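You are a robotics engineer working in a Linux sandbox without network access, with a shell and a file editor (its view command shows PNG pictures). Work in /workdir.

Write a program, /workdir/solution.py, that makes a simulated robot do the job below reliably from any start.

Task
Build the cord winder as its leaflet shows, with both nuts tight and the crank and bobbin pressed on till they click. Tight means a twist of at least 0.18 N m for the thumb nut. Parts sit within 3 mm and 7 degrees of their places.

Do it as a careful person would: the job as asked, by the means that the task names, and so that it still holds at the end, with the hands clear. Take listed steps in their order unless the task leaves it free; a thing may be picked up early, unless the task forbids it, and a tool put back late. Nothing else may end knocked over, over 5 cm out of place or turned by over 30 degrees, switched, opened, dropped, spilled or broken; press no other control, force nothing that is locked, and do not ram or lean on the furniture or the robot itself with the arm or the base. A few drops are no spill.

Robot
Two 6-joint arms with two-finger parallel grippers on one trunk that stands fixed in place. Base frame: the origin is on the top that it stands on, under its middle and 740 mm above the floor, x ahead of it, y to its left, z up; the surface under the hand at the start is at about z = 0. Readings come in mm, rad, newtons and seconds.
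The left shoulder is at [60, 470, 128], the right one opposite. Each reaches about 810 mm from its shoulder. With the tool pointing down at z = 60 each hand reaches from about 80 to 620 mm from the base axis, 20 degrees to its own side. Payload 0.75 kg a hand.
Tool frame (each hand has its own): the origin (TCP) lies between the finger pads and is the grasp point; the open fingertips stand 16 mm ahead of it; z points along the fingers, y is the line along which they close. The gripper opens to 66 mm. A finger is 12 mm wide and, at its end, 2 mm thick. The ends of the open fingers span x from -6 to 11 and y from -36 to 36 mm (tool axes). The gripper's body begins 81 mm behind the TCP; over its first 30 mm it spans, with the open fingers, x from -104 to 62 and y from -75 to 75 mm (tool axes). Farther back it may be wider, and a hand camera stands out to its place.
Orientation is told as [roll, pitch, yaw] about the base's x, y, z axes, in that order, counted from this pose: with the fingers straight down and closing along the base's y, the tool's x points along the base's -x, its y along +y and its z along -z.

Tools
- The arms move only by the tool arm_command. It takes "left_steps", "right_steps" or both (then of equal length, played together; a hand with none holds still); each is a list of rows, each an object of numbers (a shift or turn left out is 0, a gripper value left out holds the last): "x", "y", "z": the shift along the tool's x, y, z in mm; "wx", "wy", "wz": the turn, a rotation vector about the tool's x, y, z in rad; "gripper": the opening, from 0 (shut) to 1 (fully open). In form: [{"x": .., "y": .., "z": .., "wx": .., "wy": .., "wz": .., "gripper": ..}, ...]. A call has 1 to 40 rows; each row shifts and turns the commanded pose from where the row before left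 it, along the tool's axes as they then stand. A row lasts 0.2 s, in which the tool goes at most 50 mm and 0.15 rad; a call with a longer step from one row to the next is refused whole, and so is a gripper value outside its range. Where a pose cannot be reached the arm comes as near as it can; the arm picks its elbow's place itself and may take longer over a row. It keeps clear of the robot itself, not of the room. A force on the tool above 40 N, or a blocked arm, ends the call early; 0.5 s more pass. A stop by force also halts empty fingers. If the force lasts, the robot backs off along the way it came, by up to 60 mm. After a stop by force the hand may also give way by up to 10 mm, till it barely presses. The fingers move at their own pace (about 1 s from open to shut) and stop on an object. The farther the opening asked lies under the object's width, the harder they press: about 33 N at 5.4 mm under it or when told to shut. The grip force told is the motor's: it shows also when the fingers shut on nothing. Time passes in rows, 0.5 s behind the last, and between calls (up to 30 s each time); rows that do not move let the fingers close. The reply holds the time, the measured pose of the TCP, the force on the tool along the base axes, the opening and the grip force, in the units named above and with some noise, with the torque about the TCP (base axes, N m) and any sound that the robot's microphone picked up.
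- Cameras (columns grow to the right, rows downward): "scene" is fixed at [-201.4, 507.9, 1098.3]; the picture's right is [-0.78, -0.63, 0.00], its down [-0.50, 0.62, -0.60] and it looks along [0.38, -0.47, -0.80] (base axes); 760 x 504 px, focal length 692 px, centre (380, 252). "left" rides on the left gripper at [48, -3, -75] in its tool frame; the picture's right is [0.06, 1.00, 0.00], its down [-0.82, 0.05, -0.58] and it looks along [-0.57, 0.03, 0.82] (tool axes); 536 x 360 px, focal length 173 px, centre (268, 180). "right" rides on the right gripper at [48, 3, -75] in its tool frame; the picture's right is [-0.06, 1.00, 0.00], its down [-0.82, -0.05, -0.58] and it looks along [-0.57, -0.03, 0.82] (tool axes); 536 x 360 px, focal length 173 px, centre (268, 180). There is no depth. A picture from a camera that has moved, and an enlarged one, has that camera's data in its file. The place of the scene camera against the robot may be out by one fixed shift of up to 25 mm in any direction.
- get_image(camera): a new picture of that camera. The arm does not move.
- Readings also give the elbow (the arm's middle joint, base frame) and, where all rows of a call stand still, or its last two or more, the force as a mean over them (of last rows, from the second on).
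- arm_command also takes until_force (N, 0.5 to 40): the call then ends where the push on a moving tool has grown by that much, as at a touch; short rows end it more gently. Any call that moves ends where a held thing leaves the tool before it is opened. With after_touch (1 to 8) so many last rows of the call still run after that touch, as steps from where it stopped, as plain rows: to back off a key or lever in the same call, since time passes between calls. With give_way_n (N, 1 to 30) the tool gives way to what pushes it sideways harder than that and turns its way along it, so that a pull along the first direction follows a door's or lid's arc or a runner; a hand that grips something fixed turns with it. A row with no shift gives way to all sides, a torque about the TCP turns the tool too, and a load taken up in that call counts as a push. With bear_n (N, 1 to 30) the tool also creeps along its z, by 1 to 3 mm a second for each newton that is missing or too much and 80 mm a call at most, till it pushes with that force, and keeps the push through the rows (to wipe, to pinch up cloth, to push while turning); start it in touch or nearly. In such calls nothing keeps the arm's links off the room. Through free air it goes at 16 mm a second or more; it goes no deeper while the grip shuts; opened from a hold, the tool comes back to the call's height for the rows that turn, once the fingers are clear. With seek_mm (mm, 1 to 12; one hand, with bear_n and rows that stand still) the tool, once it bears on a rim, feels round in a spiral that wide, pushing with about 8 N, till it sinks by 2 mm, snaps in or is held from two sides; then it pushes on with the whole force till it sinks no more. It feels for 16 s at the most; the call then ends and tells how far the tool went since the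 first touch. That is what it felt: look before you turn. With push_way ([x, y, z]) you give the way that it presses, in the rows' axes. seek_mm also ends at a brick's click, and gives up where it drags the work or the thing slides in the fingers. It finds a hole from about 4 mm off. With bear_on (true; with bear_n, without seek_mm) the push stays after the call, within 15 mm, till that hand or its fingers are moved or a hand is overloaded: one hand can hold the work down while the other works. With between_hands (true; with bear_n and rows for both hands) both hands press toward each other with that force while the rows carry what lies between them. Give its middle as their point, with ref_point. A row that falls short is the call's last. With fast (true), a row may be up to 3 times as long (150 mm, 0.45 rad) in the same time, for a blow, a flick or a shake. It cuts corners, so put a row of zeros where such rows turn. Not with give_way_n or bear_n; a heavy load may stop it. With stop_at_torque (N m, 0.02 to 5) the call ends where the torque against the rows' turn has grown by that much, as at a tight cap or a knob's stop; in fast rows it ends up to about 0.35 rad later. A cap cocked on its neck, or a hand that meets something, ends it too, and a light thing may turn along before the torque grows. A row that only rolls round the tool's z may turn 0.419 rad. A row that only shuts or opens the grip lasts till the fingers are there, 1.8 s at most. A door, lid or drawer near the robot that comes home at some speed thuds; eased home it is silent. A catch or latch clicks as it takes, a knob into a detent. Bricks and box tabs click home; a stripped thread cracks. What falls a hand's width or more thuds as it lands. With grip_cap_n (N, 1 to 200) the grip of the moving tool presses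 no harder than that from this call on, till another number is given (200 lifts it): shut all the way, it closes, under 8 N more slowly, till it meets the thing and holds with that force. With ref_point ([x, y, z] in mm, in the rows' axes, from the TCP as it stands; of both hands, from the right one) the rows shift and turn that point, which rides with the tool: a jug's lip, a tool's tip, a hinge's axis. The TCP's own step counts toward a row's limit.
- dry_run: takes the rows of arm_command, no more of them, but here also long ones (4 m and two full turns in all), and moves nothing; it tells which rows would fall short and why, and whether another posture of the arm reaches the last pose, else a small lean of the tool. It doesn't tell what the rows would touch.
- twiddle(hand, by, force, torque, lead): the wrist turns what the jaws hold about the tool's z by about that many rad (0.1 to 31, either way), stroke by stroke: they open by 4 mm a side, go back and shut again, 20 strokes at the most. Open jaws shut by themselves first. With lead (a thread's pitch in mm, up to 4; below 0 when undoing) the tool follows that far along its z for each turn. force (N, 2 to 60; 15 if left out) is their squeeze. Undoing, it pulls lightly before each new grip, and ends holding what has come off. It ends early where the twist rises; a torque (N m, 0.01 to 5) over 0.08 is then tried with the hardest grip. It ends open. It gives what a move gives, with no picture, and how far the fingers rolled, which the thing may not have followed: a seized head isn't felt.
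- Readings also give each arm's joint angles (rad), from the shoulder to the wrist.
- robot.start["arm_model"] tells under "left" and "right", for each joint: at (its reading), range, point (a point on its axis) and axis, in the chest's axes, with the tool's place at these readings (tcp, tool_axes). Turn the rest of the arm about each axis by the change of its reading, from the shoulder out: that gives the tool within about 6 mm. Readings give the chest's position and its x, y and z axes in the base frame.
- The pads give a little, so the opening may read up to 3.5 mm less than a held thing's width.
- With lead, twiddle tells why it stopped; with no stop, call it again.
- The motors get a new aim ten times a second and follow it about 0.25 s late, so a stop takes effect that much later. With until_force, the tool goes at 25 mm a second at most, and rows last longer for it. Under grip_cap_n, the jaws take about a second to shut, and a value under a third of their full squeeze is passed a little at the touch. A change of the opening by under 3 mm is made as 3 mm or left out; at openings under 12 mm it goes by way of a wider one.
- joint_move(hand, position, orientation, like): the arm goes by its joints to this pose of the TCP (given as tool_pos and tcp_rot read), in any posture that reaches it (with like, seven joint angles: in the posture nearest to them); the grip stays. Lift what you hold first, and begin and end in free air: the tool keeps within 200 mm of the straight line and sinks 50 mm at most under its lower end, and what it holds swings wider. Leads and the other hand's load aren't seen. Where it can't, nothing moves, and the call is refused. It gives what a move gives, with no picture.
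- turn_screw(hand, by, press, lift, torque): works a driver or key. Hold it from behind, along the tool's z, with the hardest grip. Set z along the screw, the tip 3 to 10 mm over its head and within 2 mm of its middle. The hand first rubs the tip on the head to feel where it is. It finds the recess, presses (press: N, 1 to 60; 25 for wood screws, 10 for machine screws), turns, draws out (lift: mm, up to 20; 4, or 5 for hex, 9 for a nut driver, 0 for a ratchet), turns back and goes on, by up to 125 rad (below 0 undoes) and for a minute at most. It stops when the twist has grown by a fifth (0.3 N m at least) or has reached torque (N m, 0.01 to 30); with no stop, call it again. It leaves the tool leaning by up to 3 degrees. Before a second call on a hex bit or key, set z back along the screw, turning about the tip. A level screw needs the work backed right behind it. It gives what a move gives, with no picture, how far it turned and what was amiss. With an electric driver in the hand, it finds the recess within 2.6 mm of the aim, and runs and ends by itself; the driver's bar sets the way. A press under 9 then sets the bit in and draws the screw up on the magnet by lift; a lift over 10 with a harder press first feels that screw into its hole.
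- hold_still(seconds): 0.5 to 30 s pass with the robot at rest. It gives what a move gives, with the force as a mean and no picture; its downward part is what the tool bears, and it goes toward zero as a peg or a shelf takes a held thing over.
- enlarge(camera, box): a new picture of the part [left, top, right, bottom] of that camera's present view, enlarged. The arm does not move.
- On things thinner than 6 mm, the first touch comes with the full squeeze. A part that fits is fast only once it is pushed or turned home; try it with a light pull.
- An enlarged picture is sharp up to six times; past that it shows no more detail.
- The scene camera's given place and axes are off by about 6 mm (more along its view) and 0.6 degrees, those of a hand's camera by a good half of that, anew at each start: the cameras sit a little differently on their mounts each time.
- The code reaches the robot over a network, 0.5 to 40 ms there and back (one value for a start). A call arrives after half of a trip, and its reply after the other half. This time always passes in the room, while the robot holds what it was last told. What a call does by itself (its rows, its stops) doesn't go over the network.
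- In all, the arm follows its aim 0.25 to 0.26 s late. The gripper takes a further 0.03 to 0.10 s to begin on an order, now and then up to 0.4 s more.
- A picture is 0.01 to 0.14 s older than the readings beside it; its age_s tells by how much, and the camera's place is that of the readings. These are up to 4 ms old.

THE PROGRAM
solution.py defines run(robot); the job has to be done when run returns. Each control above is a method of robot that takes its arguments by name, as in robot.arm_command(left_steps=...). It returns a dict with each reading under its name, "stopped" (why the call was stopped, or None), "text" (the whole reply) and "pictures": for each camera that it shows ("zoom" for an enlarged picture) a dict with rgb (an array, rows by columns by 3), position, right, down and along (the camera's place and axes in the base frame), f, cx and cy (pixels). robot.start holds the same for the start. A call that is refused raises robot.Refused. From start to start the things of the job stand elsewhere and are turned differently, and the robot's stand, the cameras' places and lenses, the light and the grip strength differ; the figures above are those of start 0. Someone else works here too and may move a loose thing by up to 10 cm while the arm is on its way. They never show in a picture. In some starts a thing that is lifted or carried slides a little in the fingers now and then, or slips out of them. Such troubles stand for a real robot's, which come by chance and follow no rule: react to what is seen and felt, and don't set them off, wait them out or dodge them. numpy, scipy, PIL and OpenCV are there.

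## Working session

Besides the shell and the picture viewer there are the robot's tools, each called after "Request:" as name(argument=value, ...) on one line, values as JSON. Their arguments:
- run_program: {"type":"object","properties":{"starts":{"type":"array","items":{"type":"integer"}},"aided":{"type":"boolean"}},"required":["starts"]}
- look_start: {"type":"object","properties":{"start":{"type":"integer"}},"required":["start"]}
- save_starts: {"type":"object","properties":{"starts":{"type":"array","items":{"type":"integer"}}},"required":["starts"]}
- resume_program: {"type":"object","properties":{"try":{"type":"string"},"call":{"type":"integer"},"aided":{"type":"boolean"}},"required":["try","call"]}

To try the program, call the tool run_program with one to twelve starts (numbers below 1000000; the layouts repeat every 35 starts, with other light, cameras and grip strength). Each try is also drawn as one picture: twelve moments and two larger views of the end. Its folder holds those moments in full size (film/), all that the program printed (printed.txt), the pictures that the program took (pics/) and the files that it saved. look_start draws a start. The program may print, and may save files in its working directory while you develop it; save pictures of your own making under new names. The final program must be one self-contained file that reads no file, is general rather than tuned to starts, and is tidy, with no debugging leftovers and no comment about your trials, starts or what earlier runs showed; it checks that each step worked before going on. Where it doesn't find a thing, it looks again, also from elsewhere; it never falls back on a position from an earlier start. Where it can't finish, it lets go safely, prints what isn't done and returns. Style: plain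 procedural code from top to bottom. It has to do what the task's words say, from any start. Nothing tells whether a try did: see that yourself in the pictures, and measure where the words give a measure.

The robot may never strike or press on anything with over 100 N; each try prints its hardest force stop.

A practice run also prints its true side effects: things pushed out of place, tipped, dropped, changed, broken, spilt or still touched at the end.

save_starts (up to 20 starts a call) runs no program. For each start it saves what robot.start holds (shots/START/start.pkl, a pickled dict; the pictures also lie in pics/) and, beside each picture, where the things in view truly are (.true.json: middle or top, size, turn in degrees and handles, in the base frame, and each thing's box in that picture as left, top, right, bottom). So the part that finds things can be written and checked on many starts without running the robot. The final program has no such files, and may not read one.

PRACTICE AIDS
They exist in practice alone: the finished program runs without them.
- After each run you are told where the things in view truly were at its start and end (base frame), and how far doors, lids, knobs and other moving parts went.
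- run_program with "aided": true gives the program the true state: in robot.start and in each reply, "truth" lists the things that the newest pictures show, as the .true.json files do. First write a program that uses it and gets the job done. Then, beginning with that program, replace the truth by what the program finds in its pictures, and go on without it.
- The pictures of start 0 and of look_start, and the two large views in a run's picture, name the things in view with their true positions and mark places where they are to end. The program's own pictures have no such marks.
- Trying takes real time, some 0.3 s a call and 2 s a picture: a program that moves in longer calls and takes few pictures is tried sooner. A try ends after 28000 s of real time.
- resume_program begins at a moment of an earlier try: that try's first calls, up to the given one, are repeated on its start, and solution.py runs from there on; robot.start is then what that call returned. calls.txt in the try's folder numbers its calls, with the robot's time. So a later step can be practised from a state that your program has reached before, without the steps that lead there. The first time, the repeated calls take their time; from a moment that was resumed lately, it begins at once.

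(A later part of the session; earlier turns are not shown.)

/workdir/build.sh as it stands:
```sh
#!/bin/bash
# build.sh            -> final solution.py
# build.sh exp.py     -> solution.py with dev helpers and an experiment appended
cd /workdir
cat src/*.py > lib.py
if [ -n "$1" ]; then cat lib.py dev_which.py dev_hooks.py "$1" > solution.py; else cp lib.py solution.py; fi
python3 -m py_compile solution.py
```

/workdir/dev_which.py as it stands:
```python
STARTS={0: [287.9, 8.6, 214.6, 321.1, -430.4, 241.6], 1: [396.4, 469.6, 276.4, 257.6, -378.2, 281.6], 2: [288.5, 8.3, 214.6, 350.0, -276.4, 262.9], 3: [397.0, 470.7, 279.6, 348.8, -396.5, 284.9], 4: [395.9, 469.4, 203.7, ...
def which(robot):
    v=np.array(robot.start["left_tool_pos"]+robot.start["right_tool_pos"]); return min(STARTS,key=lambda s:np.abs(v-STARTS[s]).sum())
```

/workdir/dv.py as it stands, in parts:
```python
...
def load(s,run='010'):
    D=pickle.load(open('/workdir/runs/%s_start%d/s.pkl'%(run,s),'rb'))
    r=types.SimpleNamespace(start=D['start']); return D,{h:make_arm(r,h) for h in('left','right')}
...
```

Request:
run_program(starts=[0,1,3,4,5])

```text
start 0: the program ran to its end; ended at 836 s after 609 calls; force stops 6, the hardest at 49 N; side effects: cw cover is still touched; picture: runs/030_start0/film.png
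truly, at the start (base frame, mm): winder base middle [280.0, -74.0, 33.0], turned 93.0 degrees; white bush middle [134.0, 32.0, 4.0], turned -100.0 degrees; white bush middle [150.0, -107.0, 4.0], turned 159.0 degrees; white bush middle [335.0, -364.0, 4.0], turned -30.0 degrees; large gear middle [198.0, 198.0, 27.0], turned -130.0 degrees; medium gear middle [342.0, 271.0, 9.0], turned 164.0 degrees; small gear middle [332.0, 191.0, 28.0], turned 51.0 degrees; black pillar middle [446.0, -364.0, 13.0], turned -141.0 degrees; black pillar middle [201.0, -243.0, 13.0], turned -113.0 degrees; gear cover middle [425.0, -172.0, 15.0], turned -93.0 degrees; cord spool middle [199.0, -341.0, 25.0], turned -92.0 degrees; cord guide middle [96.0, 53.0, 28.0], turned -73.0 degrees; thumb nut middle [300.0, -289.0, 7.0], turned 122.0 degrees; thumb nut middle [387.0, -358.0, 7.0], turned 58.0 degrees; crank middle [459.0, 212.0, 10.0], turned 66.0 degrees; empty bobbin middle [111.0, -230.0, 15.0], turned -95.0 degrees
truly, at the end (base frame, mm): winder base middle [279.0, -74.0, 33.0], turned 93.0 degrees; white bush middle [278.0, -43.0, 24.0], turned 62.0 degrees; large gear middle [283.0, -137.0, 55.0], turned 124.0 degrees; medium gear middle [279.0, -79.0, 37.0], turned 94.0 degrees; small gear middle [277.0, -43.0, 56.0], turned -51.0 degrees; black pillar middle [275.0, -2.0, 33.0], turned 38.0 degrees; black pillar middle [286.0, -191.0, 33.0], turned -15.0 degrees; gear cover middle [268.0, -403.0, 194.0], turned 16.0 degrees; cord spool middle [199.0, -341.0, 25.0], turned -92.0 degrees; cord guide middle [96.0, 53.0, 28.0], turned -73.0 degrees; thumb nut middle [300.0, -289.0, 7.0], turned 122.0 degrees; thumb nut middle [387.0, -358.0, 7.0], turned 58.0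 degrees; crank middle [459.0, 212.0, 10.0], turned 66.0 degrees; empty bobbin middle [111.0, -230.0, 15.0], turned -95.0 degrees; pink peg bar middle [286.0, 374.0, 13.0], turned -92.0 degrees; pink peg bar middle [236.0, 378.0, 13.0], turned -87.0 degrees
cover: the cover does not sit in the fingers as it should
cover: the right arm was stopped in row 5 (right hand): the force on the tool passed its limit at 40 N (the readings are from after the stop); the commanded pose is now the measured one
cover: the right arm was stopped in row 5 (right hand): the force on the tool passed its limit at 40 N (the readings are from after the stop); the commanded pose is now the measured one
cover: the right arm was stopped in row 5 (right hand): the force on the tool passed its limit at 40 N (the readings are from after the stop); the commanded pose is now the measured one
cover: the right arm was stopped in row 9 (right hand): the force on the tool passed its limit at 47 N (the readings are from after the stop); the commanded pose is now the measured one
cover: the right arm was stopped in row 6 (right hand): the force on the tool passed its limit at 46 N (the readings are from after the stop); the commanded pose is now the measured one
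Not done: cover, first thumb nut, second thumb nut, bobbin, crank, cord guide, cord spool

start 1: the program ran to its end; ended at 1137 s after 921 calls; force stops 0; side effects: cw nut1 is still touched; picture: runs/030_start1/film.png
truly, at the start (base frame, mm): winder base middle [278.0, -64.0, 33.0], turned -91.0 degrees; white bush middle [325.0, -339.0, 4.0], turned 144.0 degrees; white bush middle [146.0, -36.0, 4.0], turned -32.0 degrees; white bush middle [465.0, -349.0, 4.0], turned -167.0 degrees; large gear middle [93.0, 212.0, 27.0], turned 128.0 degrees; medium gear middle [241.0, 259.0, 9.0], turned -44.0 degrees; small gear middle [98.0, 82.0, 28.0], turned 174.0 degrees; black pillar middle [118.0, -212.0, 13.0], turned -91.0 degrees; black pillar middle [182.0, 13.0, 13.0], turned -135.0 degrees; gear cover middle [411.0, -46.0, 15.0], turned -98.0 degrees; cord spool middle [144.0, -132.0, 25.0], turned -59.0 degrees; cord guide middle [288.0, 122.0, 28.0], turned 149.0 degrees; thumb nut middle [214.0, -311.0, 7.0], turned -128.0 degrees; thumb nut middle [405.0, -194.0, 7.0], turned -55.0 degrees; crank middle [372.0, 197.0, 10.0], turned 121.0 degrees; empty bobbin middle [276.0, -258.0, 15.0], turned -8.0 degrees
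truly, at the end (base frame, mm): winder base middle [204.0, -62.0, 33.0], turned -59.0 degrees; large gear middle [171.0, -8.0, 55.0], turned 93.0 degrees; medium gear middle [201.0, -57.0, 37.0], turned -110.0 degrees; small gear middle [220.0, -89.0, 56.0], turned -98.0 degrees; black pillar middle [242.0, -124.0, 33.0], turned -138.0 degrees; black pillar middle [143.0, 39.0, 33.0], turned 167.0 degrees; gear cover middle [192.0, -42.0, 49.0], turned -59.0 degrees; cord spool middle [144.0, -132.0, 25.0], turned -59.0 degrees; cord guide middle [288.0, 122.0, 28.0], turned 149.0 degrees; thumb nut middle [142.0, 39.0, 63.0], turned 69.0 degrees; thumb nut middle [405.0, -194.0, 7.0], turned -55.0 degrees; crank middle [372.0, 197.0, 10.0], turned 121.0 degrees; empty bobbin middle [276.0, -258.0, 15.0], turned -8.0 degrees; cover rest middle [410.0, -49.0, 6.0], turned -98.0 degrees; art brush middle [613.0, -491.0, 125.0], turned 25.0 degrees; art brush middle [623.0, -499.0, 126.0], turned 28.0 degrees
first thumb nut: row 1 steps farther than a row can; nothing moved
first thumb nut: row 1 steps farther than a row can; nothing moved
first thumb nut: row 1 steps farther than a row can; nothing moved
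first thumb nut: row 1 steps farther than a row can; nothing moved
first thumb nut: the left arm has no way to a pose
first thumb nut: the left arm has no way to a pose
Not done: first thumb nut, second thumb nut, bobbin, crank, cord guide, cord spool

start 3: the program ran to its end; ended at 1685 s after 1287 calls; force stops 0; side effects: none; picture: runs/030_start3/film.png
truly, at the start (base frame, mm): winder base middle [332.0, -133.0, 33.0], turned -86.0 degrees; white bush middle [184.0, -142.0, 4.0], turned -87.0 degrees; white bush middle [184.0, -384.0, 4.0], turned 97.0 degrees; white bush middle [140.0, -98.0, 4.0], turned -83.0 degrees; large gear middle [140.0, 166.0, 27.0], turned -26.0 degrees; medium gear middle [273.0, 207.0, 9.0], turned -27.0 degrees; small gear middle [162.0, -31.0, 28.0], turned -75.0 degrees; black pillar middle [225.0, -319.0, 13.0], turned 12.0 degrees; black pillar middle [299.0, -344.0, 13.0], turned 164.0 degrees; gear cover middle [460.0, -109.0, 15.0], turned -86.0 degrees; cord spool middle [359.0, -321.0, 25.0], turned -91.0 degrees; cord guide middle [218.0, -66.0, 28.0], turned 147.0 degrees; thumb nut middle [519.0, -361.0, 7.0], turned -52.0 degrees; thumb nut middle [449.0, -420.0, 7.0], turned -97.0 degrees; crank middle [341.0, 130.0, 10.0], turned 148.0 degrees; empty bobbin middle [253.0, -405.0, 15.0], turned -15.0 degrees
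truly, at the end (base frame, mm): winder base middle [327.0, -134.0, 33.0], turned -87.0 degrees; large gear middle [323.0, -71.0, 55.0], turned -148.0 degrees; medium gear middle [327.0, -129.0, 37.0], turned -112.0 degrees; small gear middle [329.0, -165.0, 56.0], turned 19.0 degrees; black pillar middle [320.0, -16.0, 33.0], turned -63.0 degrees; black pillar middle [331.0, -206.0, 33.0], turned 73.0 degrees; gear cover middle [325.0, -111.0, 49.0], turned -87.0 degrees; cord spool middle [367.0, -242.0, 45.0], turned -179.0 degrees; cord guide middle [295.0, -246.0, 48.0], turned 92.0 degrees; thumb nut middle [331.0, -206.0, 58.0], turned -162.0 degrees; thumb nut middle [320.0, -16.0, 58.0], turned -29.0 degrees; crank middle [324.0, -89.0, 88.0], turned -87.0 degrees; empty bobbin middle [329.0, -165.0, 70.0], turned -102.0 degrees; pink peg bar middle [286.0, 328.0, 13.0], turned -87.0 degrees; teal peg bar middle [236.0, 324.0, 13.0], turned -89.0 degrees; pink peg bar middle [336.0, 324.0, 13.0], turned -92.0 degrees
The cord winder is built.

start 4: the program ran to its end; ended at 1394 s after 1070 calls; force stops 0; side effects: cw cover is still touched; cw nut2 is still touched; picture: runs/030_start4/film.png
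truly, at the start (base frame, mm): winder base middle [283.0, -52.0, 33.0], turned -93.0 degrees; white bush middle [257.0, -227.0, 4.0], turned -64.0 degrees; white bush middle [303.0, -284.0, 4.0], turned 52.0 degrees; white bush middle [174.0, -231.0, 4.0], turned 2.0 degrees; large gear middle [136.0, 140.0, 27.0], turned 147.0 degrees; medium gear middle [159.0, 15.0, 9.0], turned -102.0 degrees; small gear middle [303.0, 171.0, 28.0], turned 155.0 degrees; black pillar middle [236.0, -357.0, 13.0], turned -103.0 degrees; black pillar middle [210.0, -257.0, 13.0], turned -42.0 degrees; gear cover middle [445.0, -98.0, 15.0], turned -86.0 degrees; cord spool middle [469.0, -328.0, 25.0], turned -1.0 degrees; cord guide middle [444.0, 59.0, 28.0], turned -93.0 degrees; thumb nut middle [172.0, -190.0, 7.0], turned -114.0 degrees; thumb nut middle [403.0, -268.0, 7.0], turned -4.0 degrees; crank middle [375.0, 184.0, 10.0], turned 82.0 degrees; empty bobbin middle [66.0, -306.0, 15.0], turned -34.0 degrees
truly, at the end (base frame, mm): winder base middle [197.0, -69.0, 33.0], turned -58.0 degrees; large gear middle [164.0, -16.0, 55.0], turned 76.0 degrees; medium gear middle [195.0, -65.0, 37.0], turned 46.0 degrees; small gear middle [214.0, -96.0, 56.0], turned -99.0 degrees; black pillar middle [235.0, -131.0, 33.0], turned -160.0 degrees; black pillar middle [134.0, 30.0, 33.0], turned 102.0 degrees; gear cover middle [185.0, -49.0, 50.0], turned -58.0 degrees; cord spool middle [469.0, -328.0, 25.0], turned -1.0 degrees; cord guide middle [444.0, 59.0, 28.0], turned -93.0 degrees; thumb nut middle [172.0, -190.0, 7.0], turned -114.0 degrees; thumb nut middle [135.0, 31.0, 63.0], turned -58.0 degrees; crank middle [375.0, 184.0, 10.0], turned 82.0 degrees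; empty bobbin middle [66.0, -306.0, 15.0], turned -34.0 degrees; art brush middle [613.0, -491.0, 125.0], turned 25.0 degrees; pink peg bar middle [236.0, 378.0, 13.0], turned -87.0 degrees; cover rest middle [445.0, -101.0, 6.0], turned -86.0 degrees
bush for the medium gear: the bush is not between the fingers
first thumb nut: row 1 steps farther than a row can; nothing moved
first thumb nut: row 1 steps farther than a row can; nothing moved
first thumb nut: row 1 steps farther than a row can; nothing moved
first thumb nut: row 1 steps farther than a row can; nothing moved
first thumb nut: the left arm has no way to a pose
first thumb nut: the left arm has no way to a pose
Not done: first thumb nut, second thumb nut, bobbin, crank, cord guide, cord spool

start 5: the program ran to its end; ended at 3164 s after 2233 calls; force stops 0; side effects: none; picture: runs/030_start5/film.png
truly, at the start (base frame, mm): winder base middle [341.0, -52.0, 33.0], turned -89.0 degrees; white bush middle [522.0, -429.0, 4.0], turned -178.0 degrees; white bush middle [125.0, -229.0, 4.0], turned 34.0 degrees; white bush middle [455.0, -295.0, 4.0], turned -169.0 degrees; large gear middle [191.0, 114.0, 27.0], turned 138.0 degrees; medium gear middle [532.0, 216.0, 9.0], turned 30.0 degrees; small gear middle [308.0, 222.0, 28.0], turned -43.0 degrees; black pillar middle [238.0, -311.0, 13.0], turned 4.0 degrees; black pillar middle [426.0, -367.0, 13.0], turned -146.0 degrees; gear cover middle [452.0, -27.0, 15.0], turned -90.0 degrees; cord spool middle [298.0, -274.0, 25.0], turned -94.0 degrees; cord guide middle [161.0, -68.0, 28.0], turned -166.0 degrees; thumb nut middle [144.0, -278.0, 7.0], turned 31.0 degrees; thumb nut middle [218.0, -65.0, 7.0], turned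 149.0 degrees; crank middle [409.0, 234.0, 10.0], turned 68.0 degrees; empty bobbin middle [378.0, -264.0, 15.0], turned -50.0 degrees
truly, at the end (base frame, mm): winder base middle [341.0, -52.0, 33.0], turned -89.0 degrees; large gear middle [339.0, 11.0, 55.0], turned 47.0 degrees; medium gear middle [340.0, -47.0, 37.0], turned -37.0 degrees; small gear middle [341.0, -83.0, 56.0], turned 56.0 degrees; black pillar middle [342.0, -124.0, 33.0], turned -82.0 degrees; black pillar middle [337.0, 66.0, 33.0], turned -74.0 degrees; gear cover middle [421.0, -25.0, 14.0], turned -92.0 degrees; cord spool middle [298.0, -274.0, 25.0], turned -94.0 degrees; cord guide middle [161.0, -68.0, 28.0], turned -166.0 degrees; thumb nut middle [144.0, -278.0, 7.0], turned 31.0 degrees; thumb nut middle [218.0, -65.0, 7.0], turned 149.0 degrees; crank middle [409.0, 234.0, 10.0], turned 68.0 degrees; empty bobbin middle [378.0, -264.0, 15.0], turned -50.0 degrees; pink peg bar middle [286.0, 378.0, 13.0], turned -87.0 degrees; teal peg bar middle [236.0, 374.0, 13.0], turned -89.0 degrees; pink peg bar middle [336.0, 374.0, 13.0], turned -92.0 degrees
cover: the right arm was stopped in row 9 (right hand): the held thing left the tool; the commanded pose is now the measured one
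cover: the right arm was stopped in row 9 (right hand): the held thing left the tool; the commanded pose is now the measured one
cover: the cover is not where it was seen
cover: the cover is not where it was seen
cover: the cover is not where it was seen
cover: the cover is not where it was seen
Not done: cover, first thumb nut, second thumb nut, bobbin, crank, cord guide, cord spool
```

```bash
cd /workdir && tail -12 mon.txt | head -6; sed -n '/DONE cover/,$p' runs/030_start1/log.txt | cut -c1-260 | head -48
```

```text
587/805 DONE cover cpu 65
587/805 checkpoint 587
587/805 choose first thumb nut [216.7 -312.2 6.1] score 1.49 right lean -0 relay 1s
590/813  find ('[1.6 0.1 -0.8]', 'sup 0.65 score 1.57')
595/822   poise miss 0.97 calls 1
597/824   dip left 0.6 calls 2 force [-1.2 -2.1 2.5] off [-0.4 0.3
598/825   shut to 24.6 force 32.8
602/830   load sup 0.71 d [0.2 0.0 0.5 -0.1 0.0 0.1] held [0.3 0.0 20.2] open 24.6
605/838   load sup 0.71 d [0.0 -0.0 0.1 0.0 -0.4 0.0] held [0.2 -0.0 20.0] open 24.6
607/842   poise miss 0.80 calls 1
612/846   dip left 0.8 calls 5 force [-0.9 -6.5 5.7] off [0.8 0.6 
616/853  set down [179.2 6.5 0.0]
616/853 choose first thumb nut [179.2 6.5 6.5] score 1.50 left lean -0 direct 2s
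620/868  find ('[-0.1 -0.0 -0.9]', 'sup 0.67 score 1.57')
625/877   poise miss 1.11 calls 1
627/879   dip left -1.4 calls 2 force [-1.2 7.8 1.1] off [-0.5 1.8
628/880   shut to 24.6 force 32.9
632/885   load sup 0.68 d [-0.3 -0.2 -0.1 -0.1 -0.3 -0.1] held [0.8 -0.2 18.6] open 24.6
638/891   base True 0.84/0.65 d [0.0 0.2 0.0]
640/892   load sup 0.69 d [-0.1 0.1 0.0 0.3 0.5 0.0] held [0.9 -0.1 18.6] open 24.6
642/893   pin sup 0.47 d [-0.0 0.2 0.0 -0.0 0.0 -0.0]
646/898   load sup 0.71 d [-0.0 0.0 -0.1 0.3 0.4 -0.0] held [0.9 -0.1 18.7] open 24.6
647/901   poise miss 0.38 calls 1
650/904   dip left 0.5 calls 3 force [-2.5 4.4 1.8] off [0.8 -0.4 
652/904   load sup 0.71 d [0.0 -0.0 -0.1 -0.0 0.0 -0.0] held [0.9 -0.1 18.7] open 24.6
652/904   entered nut left off [0.7 -0.3] tilt 0.6
656/909    >> arm_command left hand out of reach, approached as far as the arm can: row 2 (row 2: joint 6 at its end (1 is at the shoulder); short by 1.0 mm and 0.244 rad)
657/910    >> arm_command left hand out of reach, approached as far as the arm can: row 1 (row 1: joint 6 at its end (1 is at the shoulder); short by 1.0 mm and 0.349 rad)
658/910    >> arm_command left hand out of reach, approached as far as the arm can: row 1 (row 1: joint 6 at its end (1 is at the shoulder); short by 1.0 mm and 0.349 rad)
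659/911    >> arm_command left hand out of reach, approached as far as the arm can: row 1 (row 1: joint 6 at its end (1 is at the shoulder); short by 1.0 mm and 0.349 rad)
660/912    >> arm_command left hand out of reach, approached as far as the arm can: row 1 (row 1: joint 6 at its end (1 is at the shoulder); short by 1.0 mm and 0.349 rad)
661/913    >> arm_command left hand out of reach, approached as far as the arm can: row 1 (row 1: joint 6 at its end (1 is at the shoulder); short by 1.0 mm and 0.349 rad)
662/913    >> arm_command left hand out of reach, approached as far as the arm can: row 1 (row 1: joint 6 at its end (1 is at the shoulder); short by 1.0 mm and 0.349 rad)
663/914    >> arm_command left hand out of reach, approached as far as the arm can: row 1 (row 1: joint 6 at its end (1 is at the shoulder); short by 1.0 mm and 0.349 rad)
664/915    >> arm_command left hand out of reach, approached as far as the arm can: row 1 (row 1: joint 6 at its end (1 is at the shoulder); short by 1.0 mm and 0.349 rad)
665/916    >> arm_command left hand out of reach, approached as far as the arm can: row 1 (row 1: joint 6 at its end (1 is at the shoulder); short by 1.0 mm and 0.349 rad)
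666/916    >> arm_command left hand out of reach, approached as far as the arm can: row 1 (row 1: joint 6 at its end (1 is at the shoulder); short by 1.0 mm and 0.349 rad)
667/917    >> arm_command left hand out of reach, approached as far as the arm can: row 1 (row 1: joint 6 at its end (1 is at the shoulder); short by 1.0 mm and 0.349 rad)
668/918    >> arm_command left hand out of reach, approached as far as the arm can: row 1 (row 1: joint 6 at its end (1 is at the shoulder); short by 1.0 mm and 0.349 rad)
669/918    >> arm_command left hand out of reach, approached as far as the arm can: row 1 (row 1: joint 6 at its end (1 is at the shoulder); short by 1.0 mm and 0.349 rad)
670/919    >> arm_command left hand out of reach, approached as far as the arm can: row 1 (row 1: joint 6 at its end (1 is at the shoulder); short by 1.0 mm and 0.349 rad)
671/920    >> arm_command left hand out of reach, approached as far as the arm can: row 1 (row 1: joint 6 at its end (1 is at the shoulder); short by 1.0 mm and 0.349 rad)
672/921    >> arm_command left hand out of reach, approached as far as the arm can: row 1 (row 1: joint 6 at its end (1 is at the shoulder); short by 1.0 mm and 0.349 rad)
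673/921    >> arm_command left hand out of reach, approached as far as the arm can: row 1 (row 1: joint 6 at its end (1 is at the shoulder); short by 1.0 mm and 0.349 rad)
674/922    >> arm_command left hand out of reach, approached as far as the arm can: row 1 (row 1: joint 6 at its end (1 is at the shoulder); short by 1.0 mm and 0.349 rad)
675/923    >> arm_command left hand out of reach, approached as far as the arm can: row 1 (row 1: joint 6 at its end (1 is at the shoulder); short by 1.0 mm and 0.349 rad)
676/924    >> arm_command left hand out of reach, approached as far as the arm can: row 1 (row 1: joint 6 at its end (1 is at the shoulder); short by 1.0 mm and 0.349 rad)
677/924    >> arm_command left hand out of reach, approached as far as the arm can: row 1 (row 1: joint 6 at its end (1 is at the shoulder); short by 1.0 mm and 0.349 rad)tail: cannot open 'mon.txt' for reading: No such file or directory
```

```bash
cd /workdir && sed -n '/DONE second pillar/,$p' runs/030_start0/log.txt | cut -c1-220 | head -24; echo; sed -n '/DONE second pillar/,$p' runs/030_start5/log.txt | cut -c1-320 | head -44
```

```text
508/695 DONE second pillar cpu 58
508/695 checkpoint 508
508/695 choose cover [424.2 -173.6 14.6] score 1.64 right lean -0 direct 0s
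514/706  find None
514/706 choose cover [422.2 -186.6 14.3] score 1.53 right lean -0 direct 0s
519/712  find ('[0.1 -0.2 0.1]', 'sup 0.62 score 1.52')
526/722   poise miss 0.57 calls 1
528/724   dip left -1.4 calls 2 force [-6.4 -4.7 0.9] off [0.0 -0.9 
529/726   shut to 39.2 force 32.7
535/731 !! sight_load the cover does not sit in the fingers as it should
535/731 checkpoint 535
547/747 !! sight_load the cover does not sit in the fingers as it should
550/754    >> arm_command stops so far: 1, the hardest at 40 N | stopped in row 5 (right hand): the force on the tool passed its limit at 40 N (the readings are from after the stop); the commanded pose is now the measure
550/754 !! drive the right arm was stopped in row 5 (right hand): the force on the tool passed its limit at 40 N (the readings are from after the stop); the commanded pose is now the measured one
550/754 checkpoint 550
552/756    >> arm_command stops so far: 1, the hardest at 40 N
553/756    >> arm_command stops so far: 1, the hardest at 40 N
554/758    >> arm_command stops so far: 1, the hardest at 40 N
556/760    >> arm_command stops so far: 1, the hardest at 40 N
557/762    >> arm_command stops so far: 1, the hardest at 40 N
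558/764    >> arm_command stops so far: 1, the hardest at 40 N
559/768    >> arm_command stops so far: 1, the hardest at 40 N
563/769 !! sight_load the cover does not sit in the fingers as it should
564/771    >> arm_command stops so far: 1, the hardest at 40 N

551/770 DONE second pillar cpu 57
551/770 checkpoint 551
551/770 choose cover [457.7 -29.6 14.0] score 1.59 right lean 20 direct 0s
557/782  find ('[-1.2 0.3 0.1]', 'sup 0.77 score 1.67')
566/797   poise miss 0.76 calls 3
569/800   dip left 0.3 calls 3 force [0.2 -1.5 3.0] off [-0.2 0.7
570/802   shut to 38.9 force 31.5
572/806    >> arm_command stopped in row 9 (right hand): the held thing left the tool; the commanded pose is now the measured one
572/806 !! drive the right arm was stopped in row 9 (right hand): the held thing left the tool; the commanded pose is now the measured one
572/806 checkpoint 572
586/820   seek [345.4 -54.4 -88.9]
592/829   base True 0.84/0.73 d [0.2 -0.5 0.1]
596/830  on_pin None sup 0.27 d [-1.2 -0.4 -0.2 1.8 -0.3 0.4]
646/878 stock 20s bobbin[382.7 -266.3]1.67 crank[416.0 231.6]1.65* cover[453.1 -28.2]1.62 spool[302.4 -276.1]1.58 nut[221.4 -66.8]1.57 guide[164.9 -70.0]1.50 spool[588.2 432.0]1.28* crank[311.2 66.5]1.10* crank[361.8 68.5]1.07* crank[307.3 -169.9]0.99* nut[439.8 -100.3]0.99* crank[302.6 44.0]0.98* nut[469.9 39.0]0.78*
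646/878 choose cover [453.1 -28.2 15.3] score 1.62 right lean 20 direct 0s
652/910  find ('[-0.6 0.1 -1.4]', 'sup 0.77 score 1.67')
659/920   poise miss 0.91 calls 1
661/922   dip left -2.0 calls 2 force [-11.4 -10.1 -0.3] off [-0.6 1.2
662/924   shut to 38.9 force 32.0
668/929   load sup 0.67 d [-0.1 0.3 0.1 0.1 -0.1 -0.7] held [3.1 -0.0 11.2] open 38.9
669/932    >> arm_command stopped in row 9 (right hand): the held thing left the tool; the commanded pose is now the measured one
669/932 !! drive the right arm was stopped in row 9 (right hand): the held thing left the tool; the commanded pose is now the measured one
669/932 checkpoint 669
683/946   seek [345.5 -54.8 -88.9]
689/955   base True 0.76/0.75 d [-0.4 -0.2 0.1]
693/956  on_pin None sup 0.25 d [-0.3 0.7 0.1 1.9 -0.4 0.7]
743/1004 stock 24s crank[416.2 231.6]1.66* bobbin[382.7 -266.3]1.65 nut[221.3 -66.8]1.58 spool[302.5 -276.2]1.56 guide[165.8 -70.0]1.52 cover[434.5 -51.7]1.37 crank[311.7 67.0]1.10* crank[477.9 17.3]1.03* crank[358.4 67.8]1.02* crank[302.4 42.9]0.97* crank[464.3 -77.9]0.97* crank[301.0 -166.4]0.92
743/1004 choose cover [434.5 -51.7 15.3] score 1.37 right lean -0 direct 0s
754/1043  find None
804/1093 stock 23s crank[415.8 231.2]1.65* bobbin[382.7 -266.6]1.64 nut[221.2 -66.7]1.57 spool[302.3 -276.5]1.57 guide[165.6 -69.9]1.54 cover[434.3 -51.5]1.36 crank[596.0 433.9]1.33* crank[310.1 65.6]1.13* crank[382.9 61.3]1.03* crank[485.2 17.5]1.00* crank[298.5 -166.7]0.98 crank[464.0 -78.1]0.97* crank[302.4 43.6]0.9
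804/1093 choose cover [434.3 -51.5 15.7] score 1.36 right lean -0 direct 24s
815/1132  find None
865/1182 stock 23s crank[416.2 231.5]1.67* bobbin[382.7 -266.4]1.64 spool[302.3 -276.2]1.57 nut[221.6 -66.7]1.56 guide[166.1 -69.9]1.54 cover[427.9 -29.6]1.33 crank[601.6 424.4]1.26* crank[478.3 16.4]1.13* crank[379.6 68.9]1.12* crank[311.2 67.3]1.12* nut[456.5 -100.2]1.06* crank[302.7 43.4]0.97* crank[345.5 55.2]0.90
865/1182 choose cover [427.9 -29.6 1.6] score 1.33 right lean 11 direct 24s
876/1219  find None
925/1266 stock 23s crank[416.1 231.3]1.67* bobbin[382.4 -266.5]1.66 nut[221.0 -66.9]1.59 spool[302.0 -276.3]1.58 guide[164.5 -70.0]1.50 cover[434.4 -51.0]1.35 crank[588.5 434.8]1.23 crank[479.0 16.1]1.13* crank[310.4 65.9]1.11* crank[364.2 67.5]1.08* crank[410.6 -24.6]0.99* crank[298.4 -166.6]0.98 crank[302.4 43.8]0.97
925/1266 choose cover [434.4 -51.0 15.7] score 1.35 right lean -0 direct 24s
936/1304  find None
986/1354 stock 22s crank[416.2 231.4]1.67* bobbin[382.6 -266.7]1.65 spool[302.4 -276.4]1.56 nut[221.2 -66.9]1.55 guide[164.7 -70.1]1.51 cover[427.7 -29.7]1.34 crank[479.0 16.2]1.14* crank[368.3 58.3]1.13* crank[310.8 76.1]1.09 crank[594.9 428.4]1.08* nut[456.2 -100.6]1.05* crank[374.8 48.0]1.02* crank[302.5 42.8]0.98*
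986/1354 choose cover [427.7 -29.7 1.1] score 1.34 right lean 11 relay 23s
997/1391  find None
1046/1438 stock 23s crank[415.9 231.6]1.66* bobbin[382.5 -266.6]1.66 nut[221.4 -66.6]1.57 spool[302.3 -276.4]1.57 guide[165.8 -69.8]1.54 cover[434.6 -50.7]1.35 crank[588.5 434.7]1.25 crank[310.4 66.3]1.11* crank[483.7 14.8]1.11* crank[357.2 75.6]1.08 crank[303.2 37.9]1.00* crank[464.2 -78.5]0.98* crank[298.6 -166.9]0.9
1046/1438 choose cover [434.6 -50.7 15.7] score 1.35 right lean -0 direct 24s
1057/1476  find None
```

```bash
cd /workdir && ls runs/030_start0 | grep -E "5[0-4][0-9]" | tr '\n' ' '; python3 - <<'EOF'
import pickle,numpy as np
from PIL import Image
D=pickle.load(open('runs/030_start1/ck_587.pkl','rb'))
for h,a in D['job']['arms'].items(): print(h,a['range'].tolist(), a['errors'].round(3))
ims=[]
for k in (0,1):
    D=pickle.load(open('runs/030_start0/err_535_%d.pkl'%k,'rb'))
    ims.append(np.hstack([t['rgb'] for t in D['tiles']]))
Image.fromarray(np.vstack(ims)).resize((1206,540)).save('pics/a.jpg',quality=88)
EOF
grep -n "out of reach" runs/030_start4/log.txt | head -2 | cut -c1-250; grep -A3 -B3 "!!" runs/030_start1/log.txt | head -30 | cut -c1-200
```

```text
ck_508.pkl ck_535.pkl err_535_0.pkl err_535_1.pkl err_547_0.pkl err_547_1.pkl find_514_0.pkl find_514_1.pkl v0508_seated.jpg left [[-3.05433, 3.05433], [-1.81514, 1.22173], [0.03491, 3.10669], [-3.05433, 3.05433], [-1.8326, 2.19911], [-3.05433, 3.05433]] [ 0.008  0.006 -0.004 -0.016 -0.024  0.019  0.002 -0.002 -0.001  0.001
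 -0.003]
right [[-3.05433, 3.05433], [-1.81514, 1.22173], [0.03491, 3.10669], [-3.05433, 3.05433], [-1.8326, 2.19911], [-3.05433, 3.05433]] [ 0.001  0.003 -0.005 -0.007 -0.007 -0.027  0.    -0.002 -0.     0.
  0.   ]
223:822/1175    >> arm_command left hand out of reach, approached as far as the arm can: row 2 (row 2: joint 6 at its end (1 is at the shoulder); short by 2.0 mm and 0.297 rad)
224:823/1175    >> arm_command left hand out of reach, approached as far as the arm can: row 1 (row 1: joint 6 at its end (1 is at the shoulder); short by 1.0 mm and 0.349 rad)
749/976    >> arm_command left hand out of reach, approached as far as the arm can: row 1 (row 1: joint 6 at its end (1 is at the shoulder); short by 1.0 mm and 0.07 rad)
750/978    >> arm_command left hand out of reach, approached as far as the arm can: row 1 (row 1: joint 6 at its end (1 is at the shoulder); short by 1.0 mm and 0.209 rad)
751/978    >> arm_command left hand out of reach, approached as far as the arm can: row 1 (row 1: joint 6 at its end (1 is at the shoulder); short by 1.0 mm and 0.384 rad)
752/978 !! drive Traceback (most recent call last):
  File "solution.py", line 1852, in g
    try: r = f(*a, **k)
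             ~^^^^^^^^^
--
Refused: row 1 steps farther than a row can; nothing moved

752/978 checkpoint 752
754/980 !! drive Traceback (most recent call last):
  File "solution.py", line 1852, in g
    try: r = f(*a, **k)
             ~^^^^^^^^^
--
893/1105    >> arm_command left hand out of reach, approached as far as the arm can: row 1 (row 1: joint 6 at its end (1 is at the shoulder); short by 1.0 mm and 0.07 rad)
894/1106    >> arm_command left hand out of reach, approached as far as the arm can: row 1 (row 1: joint 6 at its end (1 is at the shoulder); short by 1.0 mm and 0.07 rad)
895/1106    >> arm_command left hand out of reach, approached as far as the arm can: row 1 (row 1: joint 6 at its end (1 is at the shoulder); short by 1.0 mm and 0.07 rad)
896/1106 !! drive Traceback (most recent call last):
  File "solution.py", line 1852, in g
    try: r = f(*a, **k)
             ~^^^^^^^^^
--
Refused: row 1 steps farther than a row can; nothing moved

896/1106 checkpoint 896
898/1107 !! drive Traceback (most recent call last):
  File "solution.py", line 1852, in g
    try: r = f(*a, **k)
```

View /workdir/pics/a.jpg

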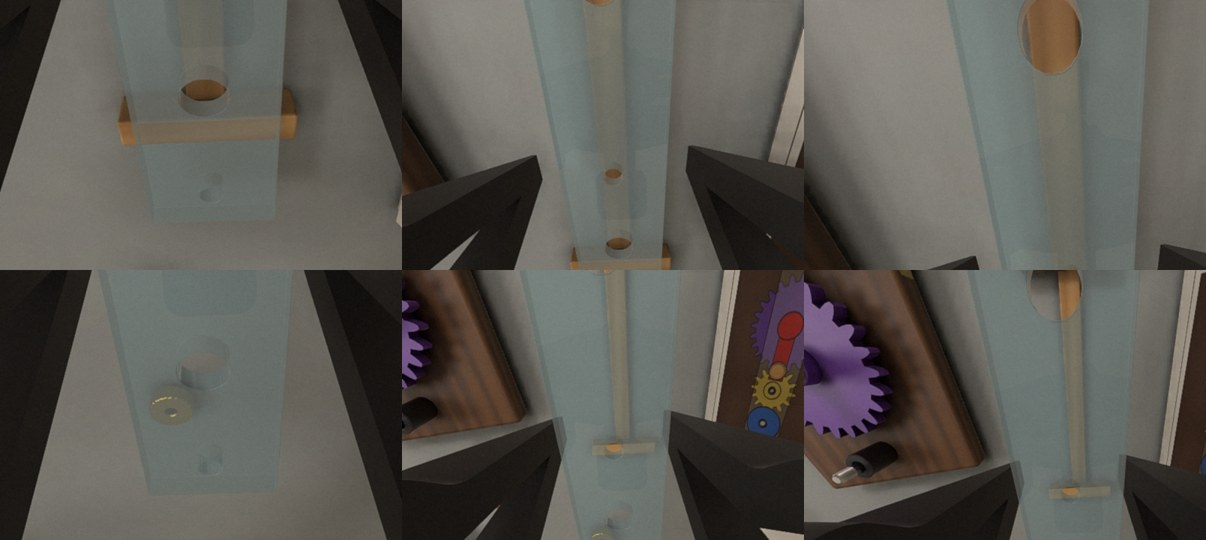

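```bash
cd /workdir && cat > digest.py <<'EOF'
import sys,re,glob
for d in sorted(glob.glob('runs/%s_start*'%sys.argv[1]), key=lambda d:int(d.split('start')[1])):
    if len(sys.argv)>2 and d.split('start')[1] not in sys.argv[2:]: continue
    print('==',d); out=[]; tries=0; cur=''; last=None
    for l in open(d+'/log.txt'):
        t,_,r=l.rstrip().partition(' '); r=r.strip()
        if r.startswith('cal'): out.append(r[:110]+'\n')
        if r.startswith('choose'):
            m=re.search(r'(left|right) lean (-?\d+) (\w+)',r); cur+=m[1][0].upper()+(str(abs(int(m[2]))) if abs(int(m[2])) else '')+('>' if m[3]=='relay' else '')
        if r.startswith('find None'): cur+='?'
        if r.startswith('pin sup'): tries+=1; s=float(r.split()[2]); cur+='(pin%.2f)'%s if s<0.42 else ''
        if r.startswith('load'):
            v=[float(x) for x in re.search(r'd \[(.*?)\]',r)[1].split()]
            if max(map(abs,v[:3]))>1.5 or max(map(abs,v[3:]))>3.5: cur+='(slid %s)'%' '.join('%.0f'%x for x in v)
        if r.startswith('screwed'): cur+='(%.2f)'%float(r.split()[1])
        if r.startswith('pressed'): cur+='(%s)'%(re.findall(r' ([-\d.]+)\]\d',r)[-2:][0] if 'True' in r else 'noclick')
        if r.startswith('!!'): cur+=' [%s %s] '%(t,r[3:].replace('the commanded pose is now the measured one','')[:90])
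        if r.startswith('>>') and 'snap' not in r and 'left the tool' not in r and 'so far' not in r:
            k=r[15:50]
            if k!=last: cur+=' {%s %s} '%(t,r[15:75])
            last=k
        if r.startswith('DONE'):
            out.append('%s:%s%s'%(''.join(w[:3] for w in r.split()[1:-2][:2]).replace('busfor','b'),cur,'x%d'%tries if tries>1 else '')); cur=''; tries=0
    print(' '.join(out),'|',cur[:600],'x%d'%tries, t)
EOF
python3 digest.py 030
```

```text
== runs/030_start0
cal [0.3 0.3 0.4 0.3 0.7 0.2 0.8 0.4 0.3 0.4 0.5 0.4] mounts [np.float64(0.85), np.float64(0.86)]
 b:R b:R b:R largea:L29 medgea:L20 smagea:L11 firpil:R secpil:R | R?R [535/731 sight_load the cover does not sit in the fingers as it should]  [547/747 sight_load the cover does not sit in the fingers as it should]  [550/754 drive the right arm was stopped in row 5 (right hand): the force on the tool passed its li]  [563/769 sight_load the cover does not sit in the fingers as it should]  [566/775 drive the right arm was stopped in row 5 (right hand): the force on the tool passed its li]  [579/790 sight_load the cover does not sit in the fingers as it should]  [582/796 drive the right arm was stopped in row 5 (right hand): the force on the tool passed its li] x0 609/836
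== runs/030_start1
cal [0.2 0.2 0.2 0.2 0.8 0.3 0.6 0.4 0.4 0.5 0.2 0.4] mounts [np.float64(0.85), np.float64(0.85)]
 b:R b:R b:R11 largea:L?L11 medgea:L11 smagea:R firpil:L secpil:R cov:R11 | R>L {656/909 left hand out of reach, approached as far as the arm can: ro}  [752/978 drive Traceback (most recent call last):]  [754/980 drive Traceback (most recent call last):]  [896/1106 drive Traceback (most recent call last):]  [898/1107 drive Traceback (most recent call last):]  [906/1118 travel the left arm has no way to a pose]  [913/1126 travel the left arm has no way to a pose]  [920/1133 travel the left arm has no way to a pose]  x1 920/1133
== runs/030_start3
cal [0.6 0.6 0.7 0.8 0.6 2.2 1.6 0.6 0.5 0.4 0.4 0.2 0.4 0.4] mounts [np.float64(0.85), np.float64(0.85)]
 b:R b:R b:R11 largea:L20(pin0.00) medgea:L>R smagea:R firpil:R secpil:R(slid -0 -0 -2 0 -0 0) cov:Rx4 firthu:R(0.32) secthu:R(0.28) bob:R(20.3) cra:L34>R(24.9) corgui:R corspo:R |  x0 1278/1670
== runs/030_start4
cal [0.4 0.5 0.3 0.2 0.8 0.2 0.4 0.4 0.1 0.5 0.4 0.3] mounts [np.float64(0.86), np.float64(0.85)]
 b:Rx2 b:R [205/287 grip the bush is not between the fingers] R b:R largea:L medgea:R smagea:L20x2 firpil:R20?R20 secpil:R?R cov:Rx2 | R>L {822/1175 left hand out of reach, approached as far as the arm can: ro}  [912/1242 drive Traceback (most recent call last):]  [914/1243 drive Traceback (most recent call last):]  [1045/1363 drive Traceback (most recent call last):]  [1047/1364 drive Traceback (most recent call last):]  [1055/1375 travel the left arm has no way to a pose]  [1062/1383 travel the left arm has no way to a pose]  [1069/1391 travel the left arm has no way to a pose]  x2 1069/1391
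== runs/030_start5
cal [0.7 0.3 0.5 0.4 0.3 1.0 0.9 0.6 0.3 1.2 0.5 0.2] mounts [np.float64(0.86), np.float64(0.86)]
 b:R11 b:R b:R largea:L11(pin0.00) medgea:L20(slid -0 1 0 4 2 -0)x2 smagea:L>R firpil:R20 secpil:R | R20 [572/806 drive the right arm was stopped in row 9 (right hand): the held thing left the tool; ] R20 [669/932 drive the right arm was stopped in row 9 (right hand): the held thing left the tool; ] R?R?R11?R?R11>?R? [1057/1476 take the cover is not where it was seen] R11?R11?R?R?R?R? [1445/2024 take the cover is not where it was seen] R?R11?R?R?R11?R? [1833/2579 take the cover is not where it was seen] R?R?R?R?R?R? [2224/3147 take the cover is not where it was seen]  x0 2224/3147
```

```bash
cd /workdir && cat > exp.py <<'EOF'


def run(robot):
    print(robot.start['left_joint angles'], robot.start['left_tcp_rot'])
    print([l for l in robot.start['text'].split('\n') if 'joint' in l])
EOF
./build.sh exp.py; python3 - <<'EOF'
import pickle,numpy as np
np.set_printoptions(precision=2,suppress=True)
for n in (587,752):
    D=pickle.load(open('/workdir/runs/030_start1/ck_%d.pkl'%n,'rb'))
    a=D['job']['arms']['left']; print(a['q'],a['aim'],a['axes'][5],a['tool'][:3,2],a['at'])
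    a=D['job']['arms']['right']; print(a['q'],a['aim'],a['axes'][5],a['tool'][:3,2],a['at'])
EOF
```

```text
[ 0.3  -0.43  2.09  0.02  1.51 -0.01] [ 0.3  -0.43  2.08  0.02  1.51 -0.01] [ 0.02 -0.    1.  ] [-0.01  0.   -1.  ] [ 0.   -0.06  1.47 -0.    1.74 -0.  ]
[1.06 0.36 1.49 0.1  1.16 2.64] [1.06 0.33 1.48 0.1  1.16 2.64] [-0.01 -0.01 -1.  ] [-0.01 -0.01 -1.  ] [ 0.44 -0.44  1.82 -0.    1.77  0.43]
[ 1.32  0.42  1.55 -0.34  1.19 -3.05] [ 1.07  0.45  1.42  0.01  1.28 45.99] [ 0.02 -0.    1.  ] [-0.01  0.   -1.  ] [ 0.   -0.06  1.47 -0.    1.74 -0.  ]
[ 0.32 -0.42  2.08 -0.    1.49  0.05] [ 0.32 -0.44  2.08  0.    1.49  0.05] [-0.01 -0.01 -1.  ] [-0.01 -0.01 -1.  ] [ 0.44 -0.44  1.82 -0.    1.77  0.43]
```

```bash
cd /workdir && python3 - <<'EOF'
import pickle,numpy as np
from PIL import Image
ims=[np.array(Image.open('runs/030_start5/v0668_load.jpg'))]
D=pickle.load(open('runs/030_start5/find_754_0.pkl','rb'))
ims.append(np.hstack([t['rgb'] for t in D['tiles']]))
D=pickle.load(open('runs/030_start5/find_754_1.pkl','rb'))
ims.append(np.hstack([t['rgb'] for t in D['tiles'][:2]+D['tiles'][3:]]))
Image.fromarray(np.vstack(ims)).resize((1206,810)).save('pics/a.jpg',quality=88)
EOF
sed -n '568,574p;666,670p' runs/030_start5/calls.txt; du -sh runs; df -h . | tail -1
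```

```text
568 799.1 s arm_command
569 800.0 s arm_command
570 801.6 s arm_command
571 803.4 s arm_command
572 806.0 s arm_command
573 807.0 s hold_still
574 807.9 s arm_command
666 929.0 s enlarge
667 929.0 s enlarge
668 929.0 s enlarge
669 931.8 s arm_command
670 932.8 s hold_still
2.0G	runs
/dev/vda        252G  3.5G   78G   5% /
```

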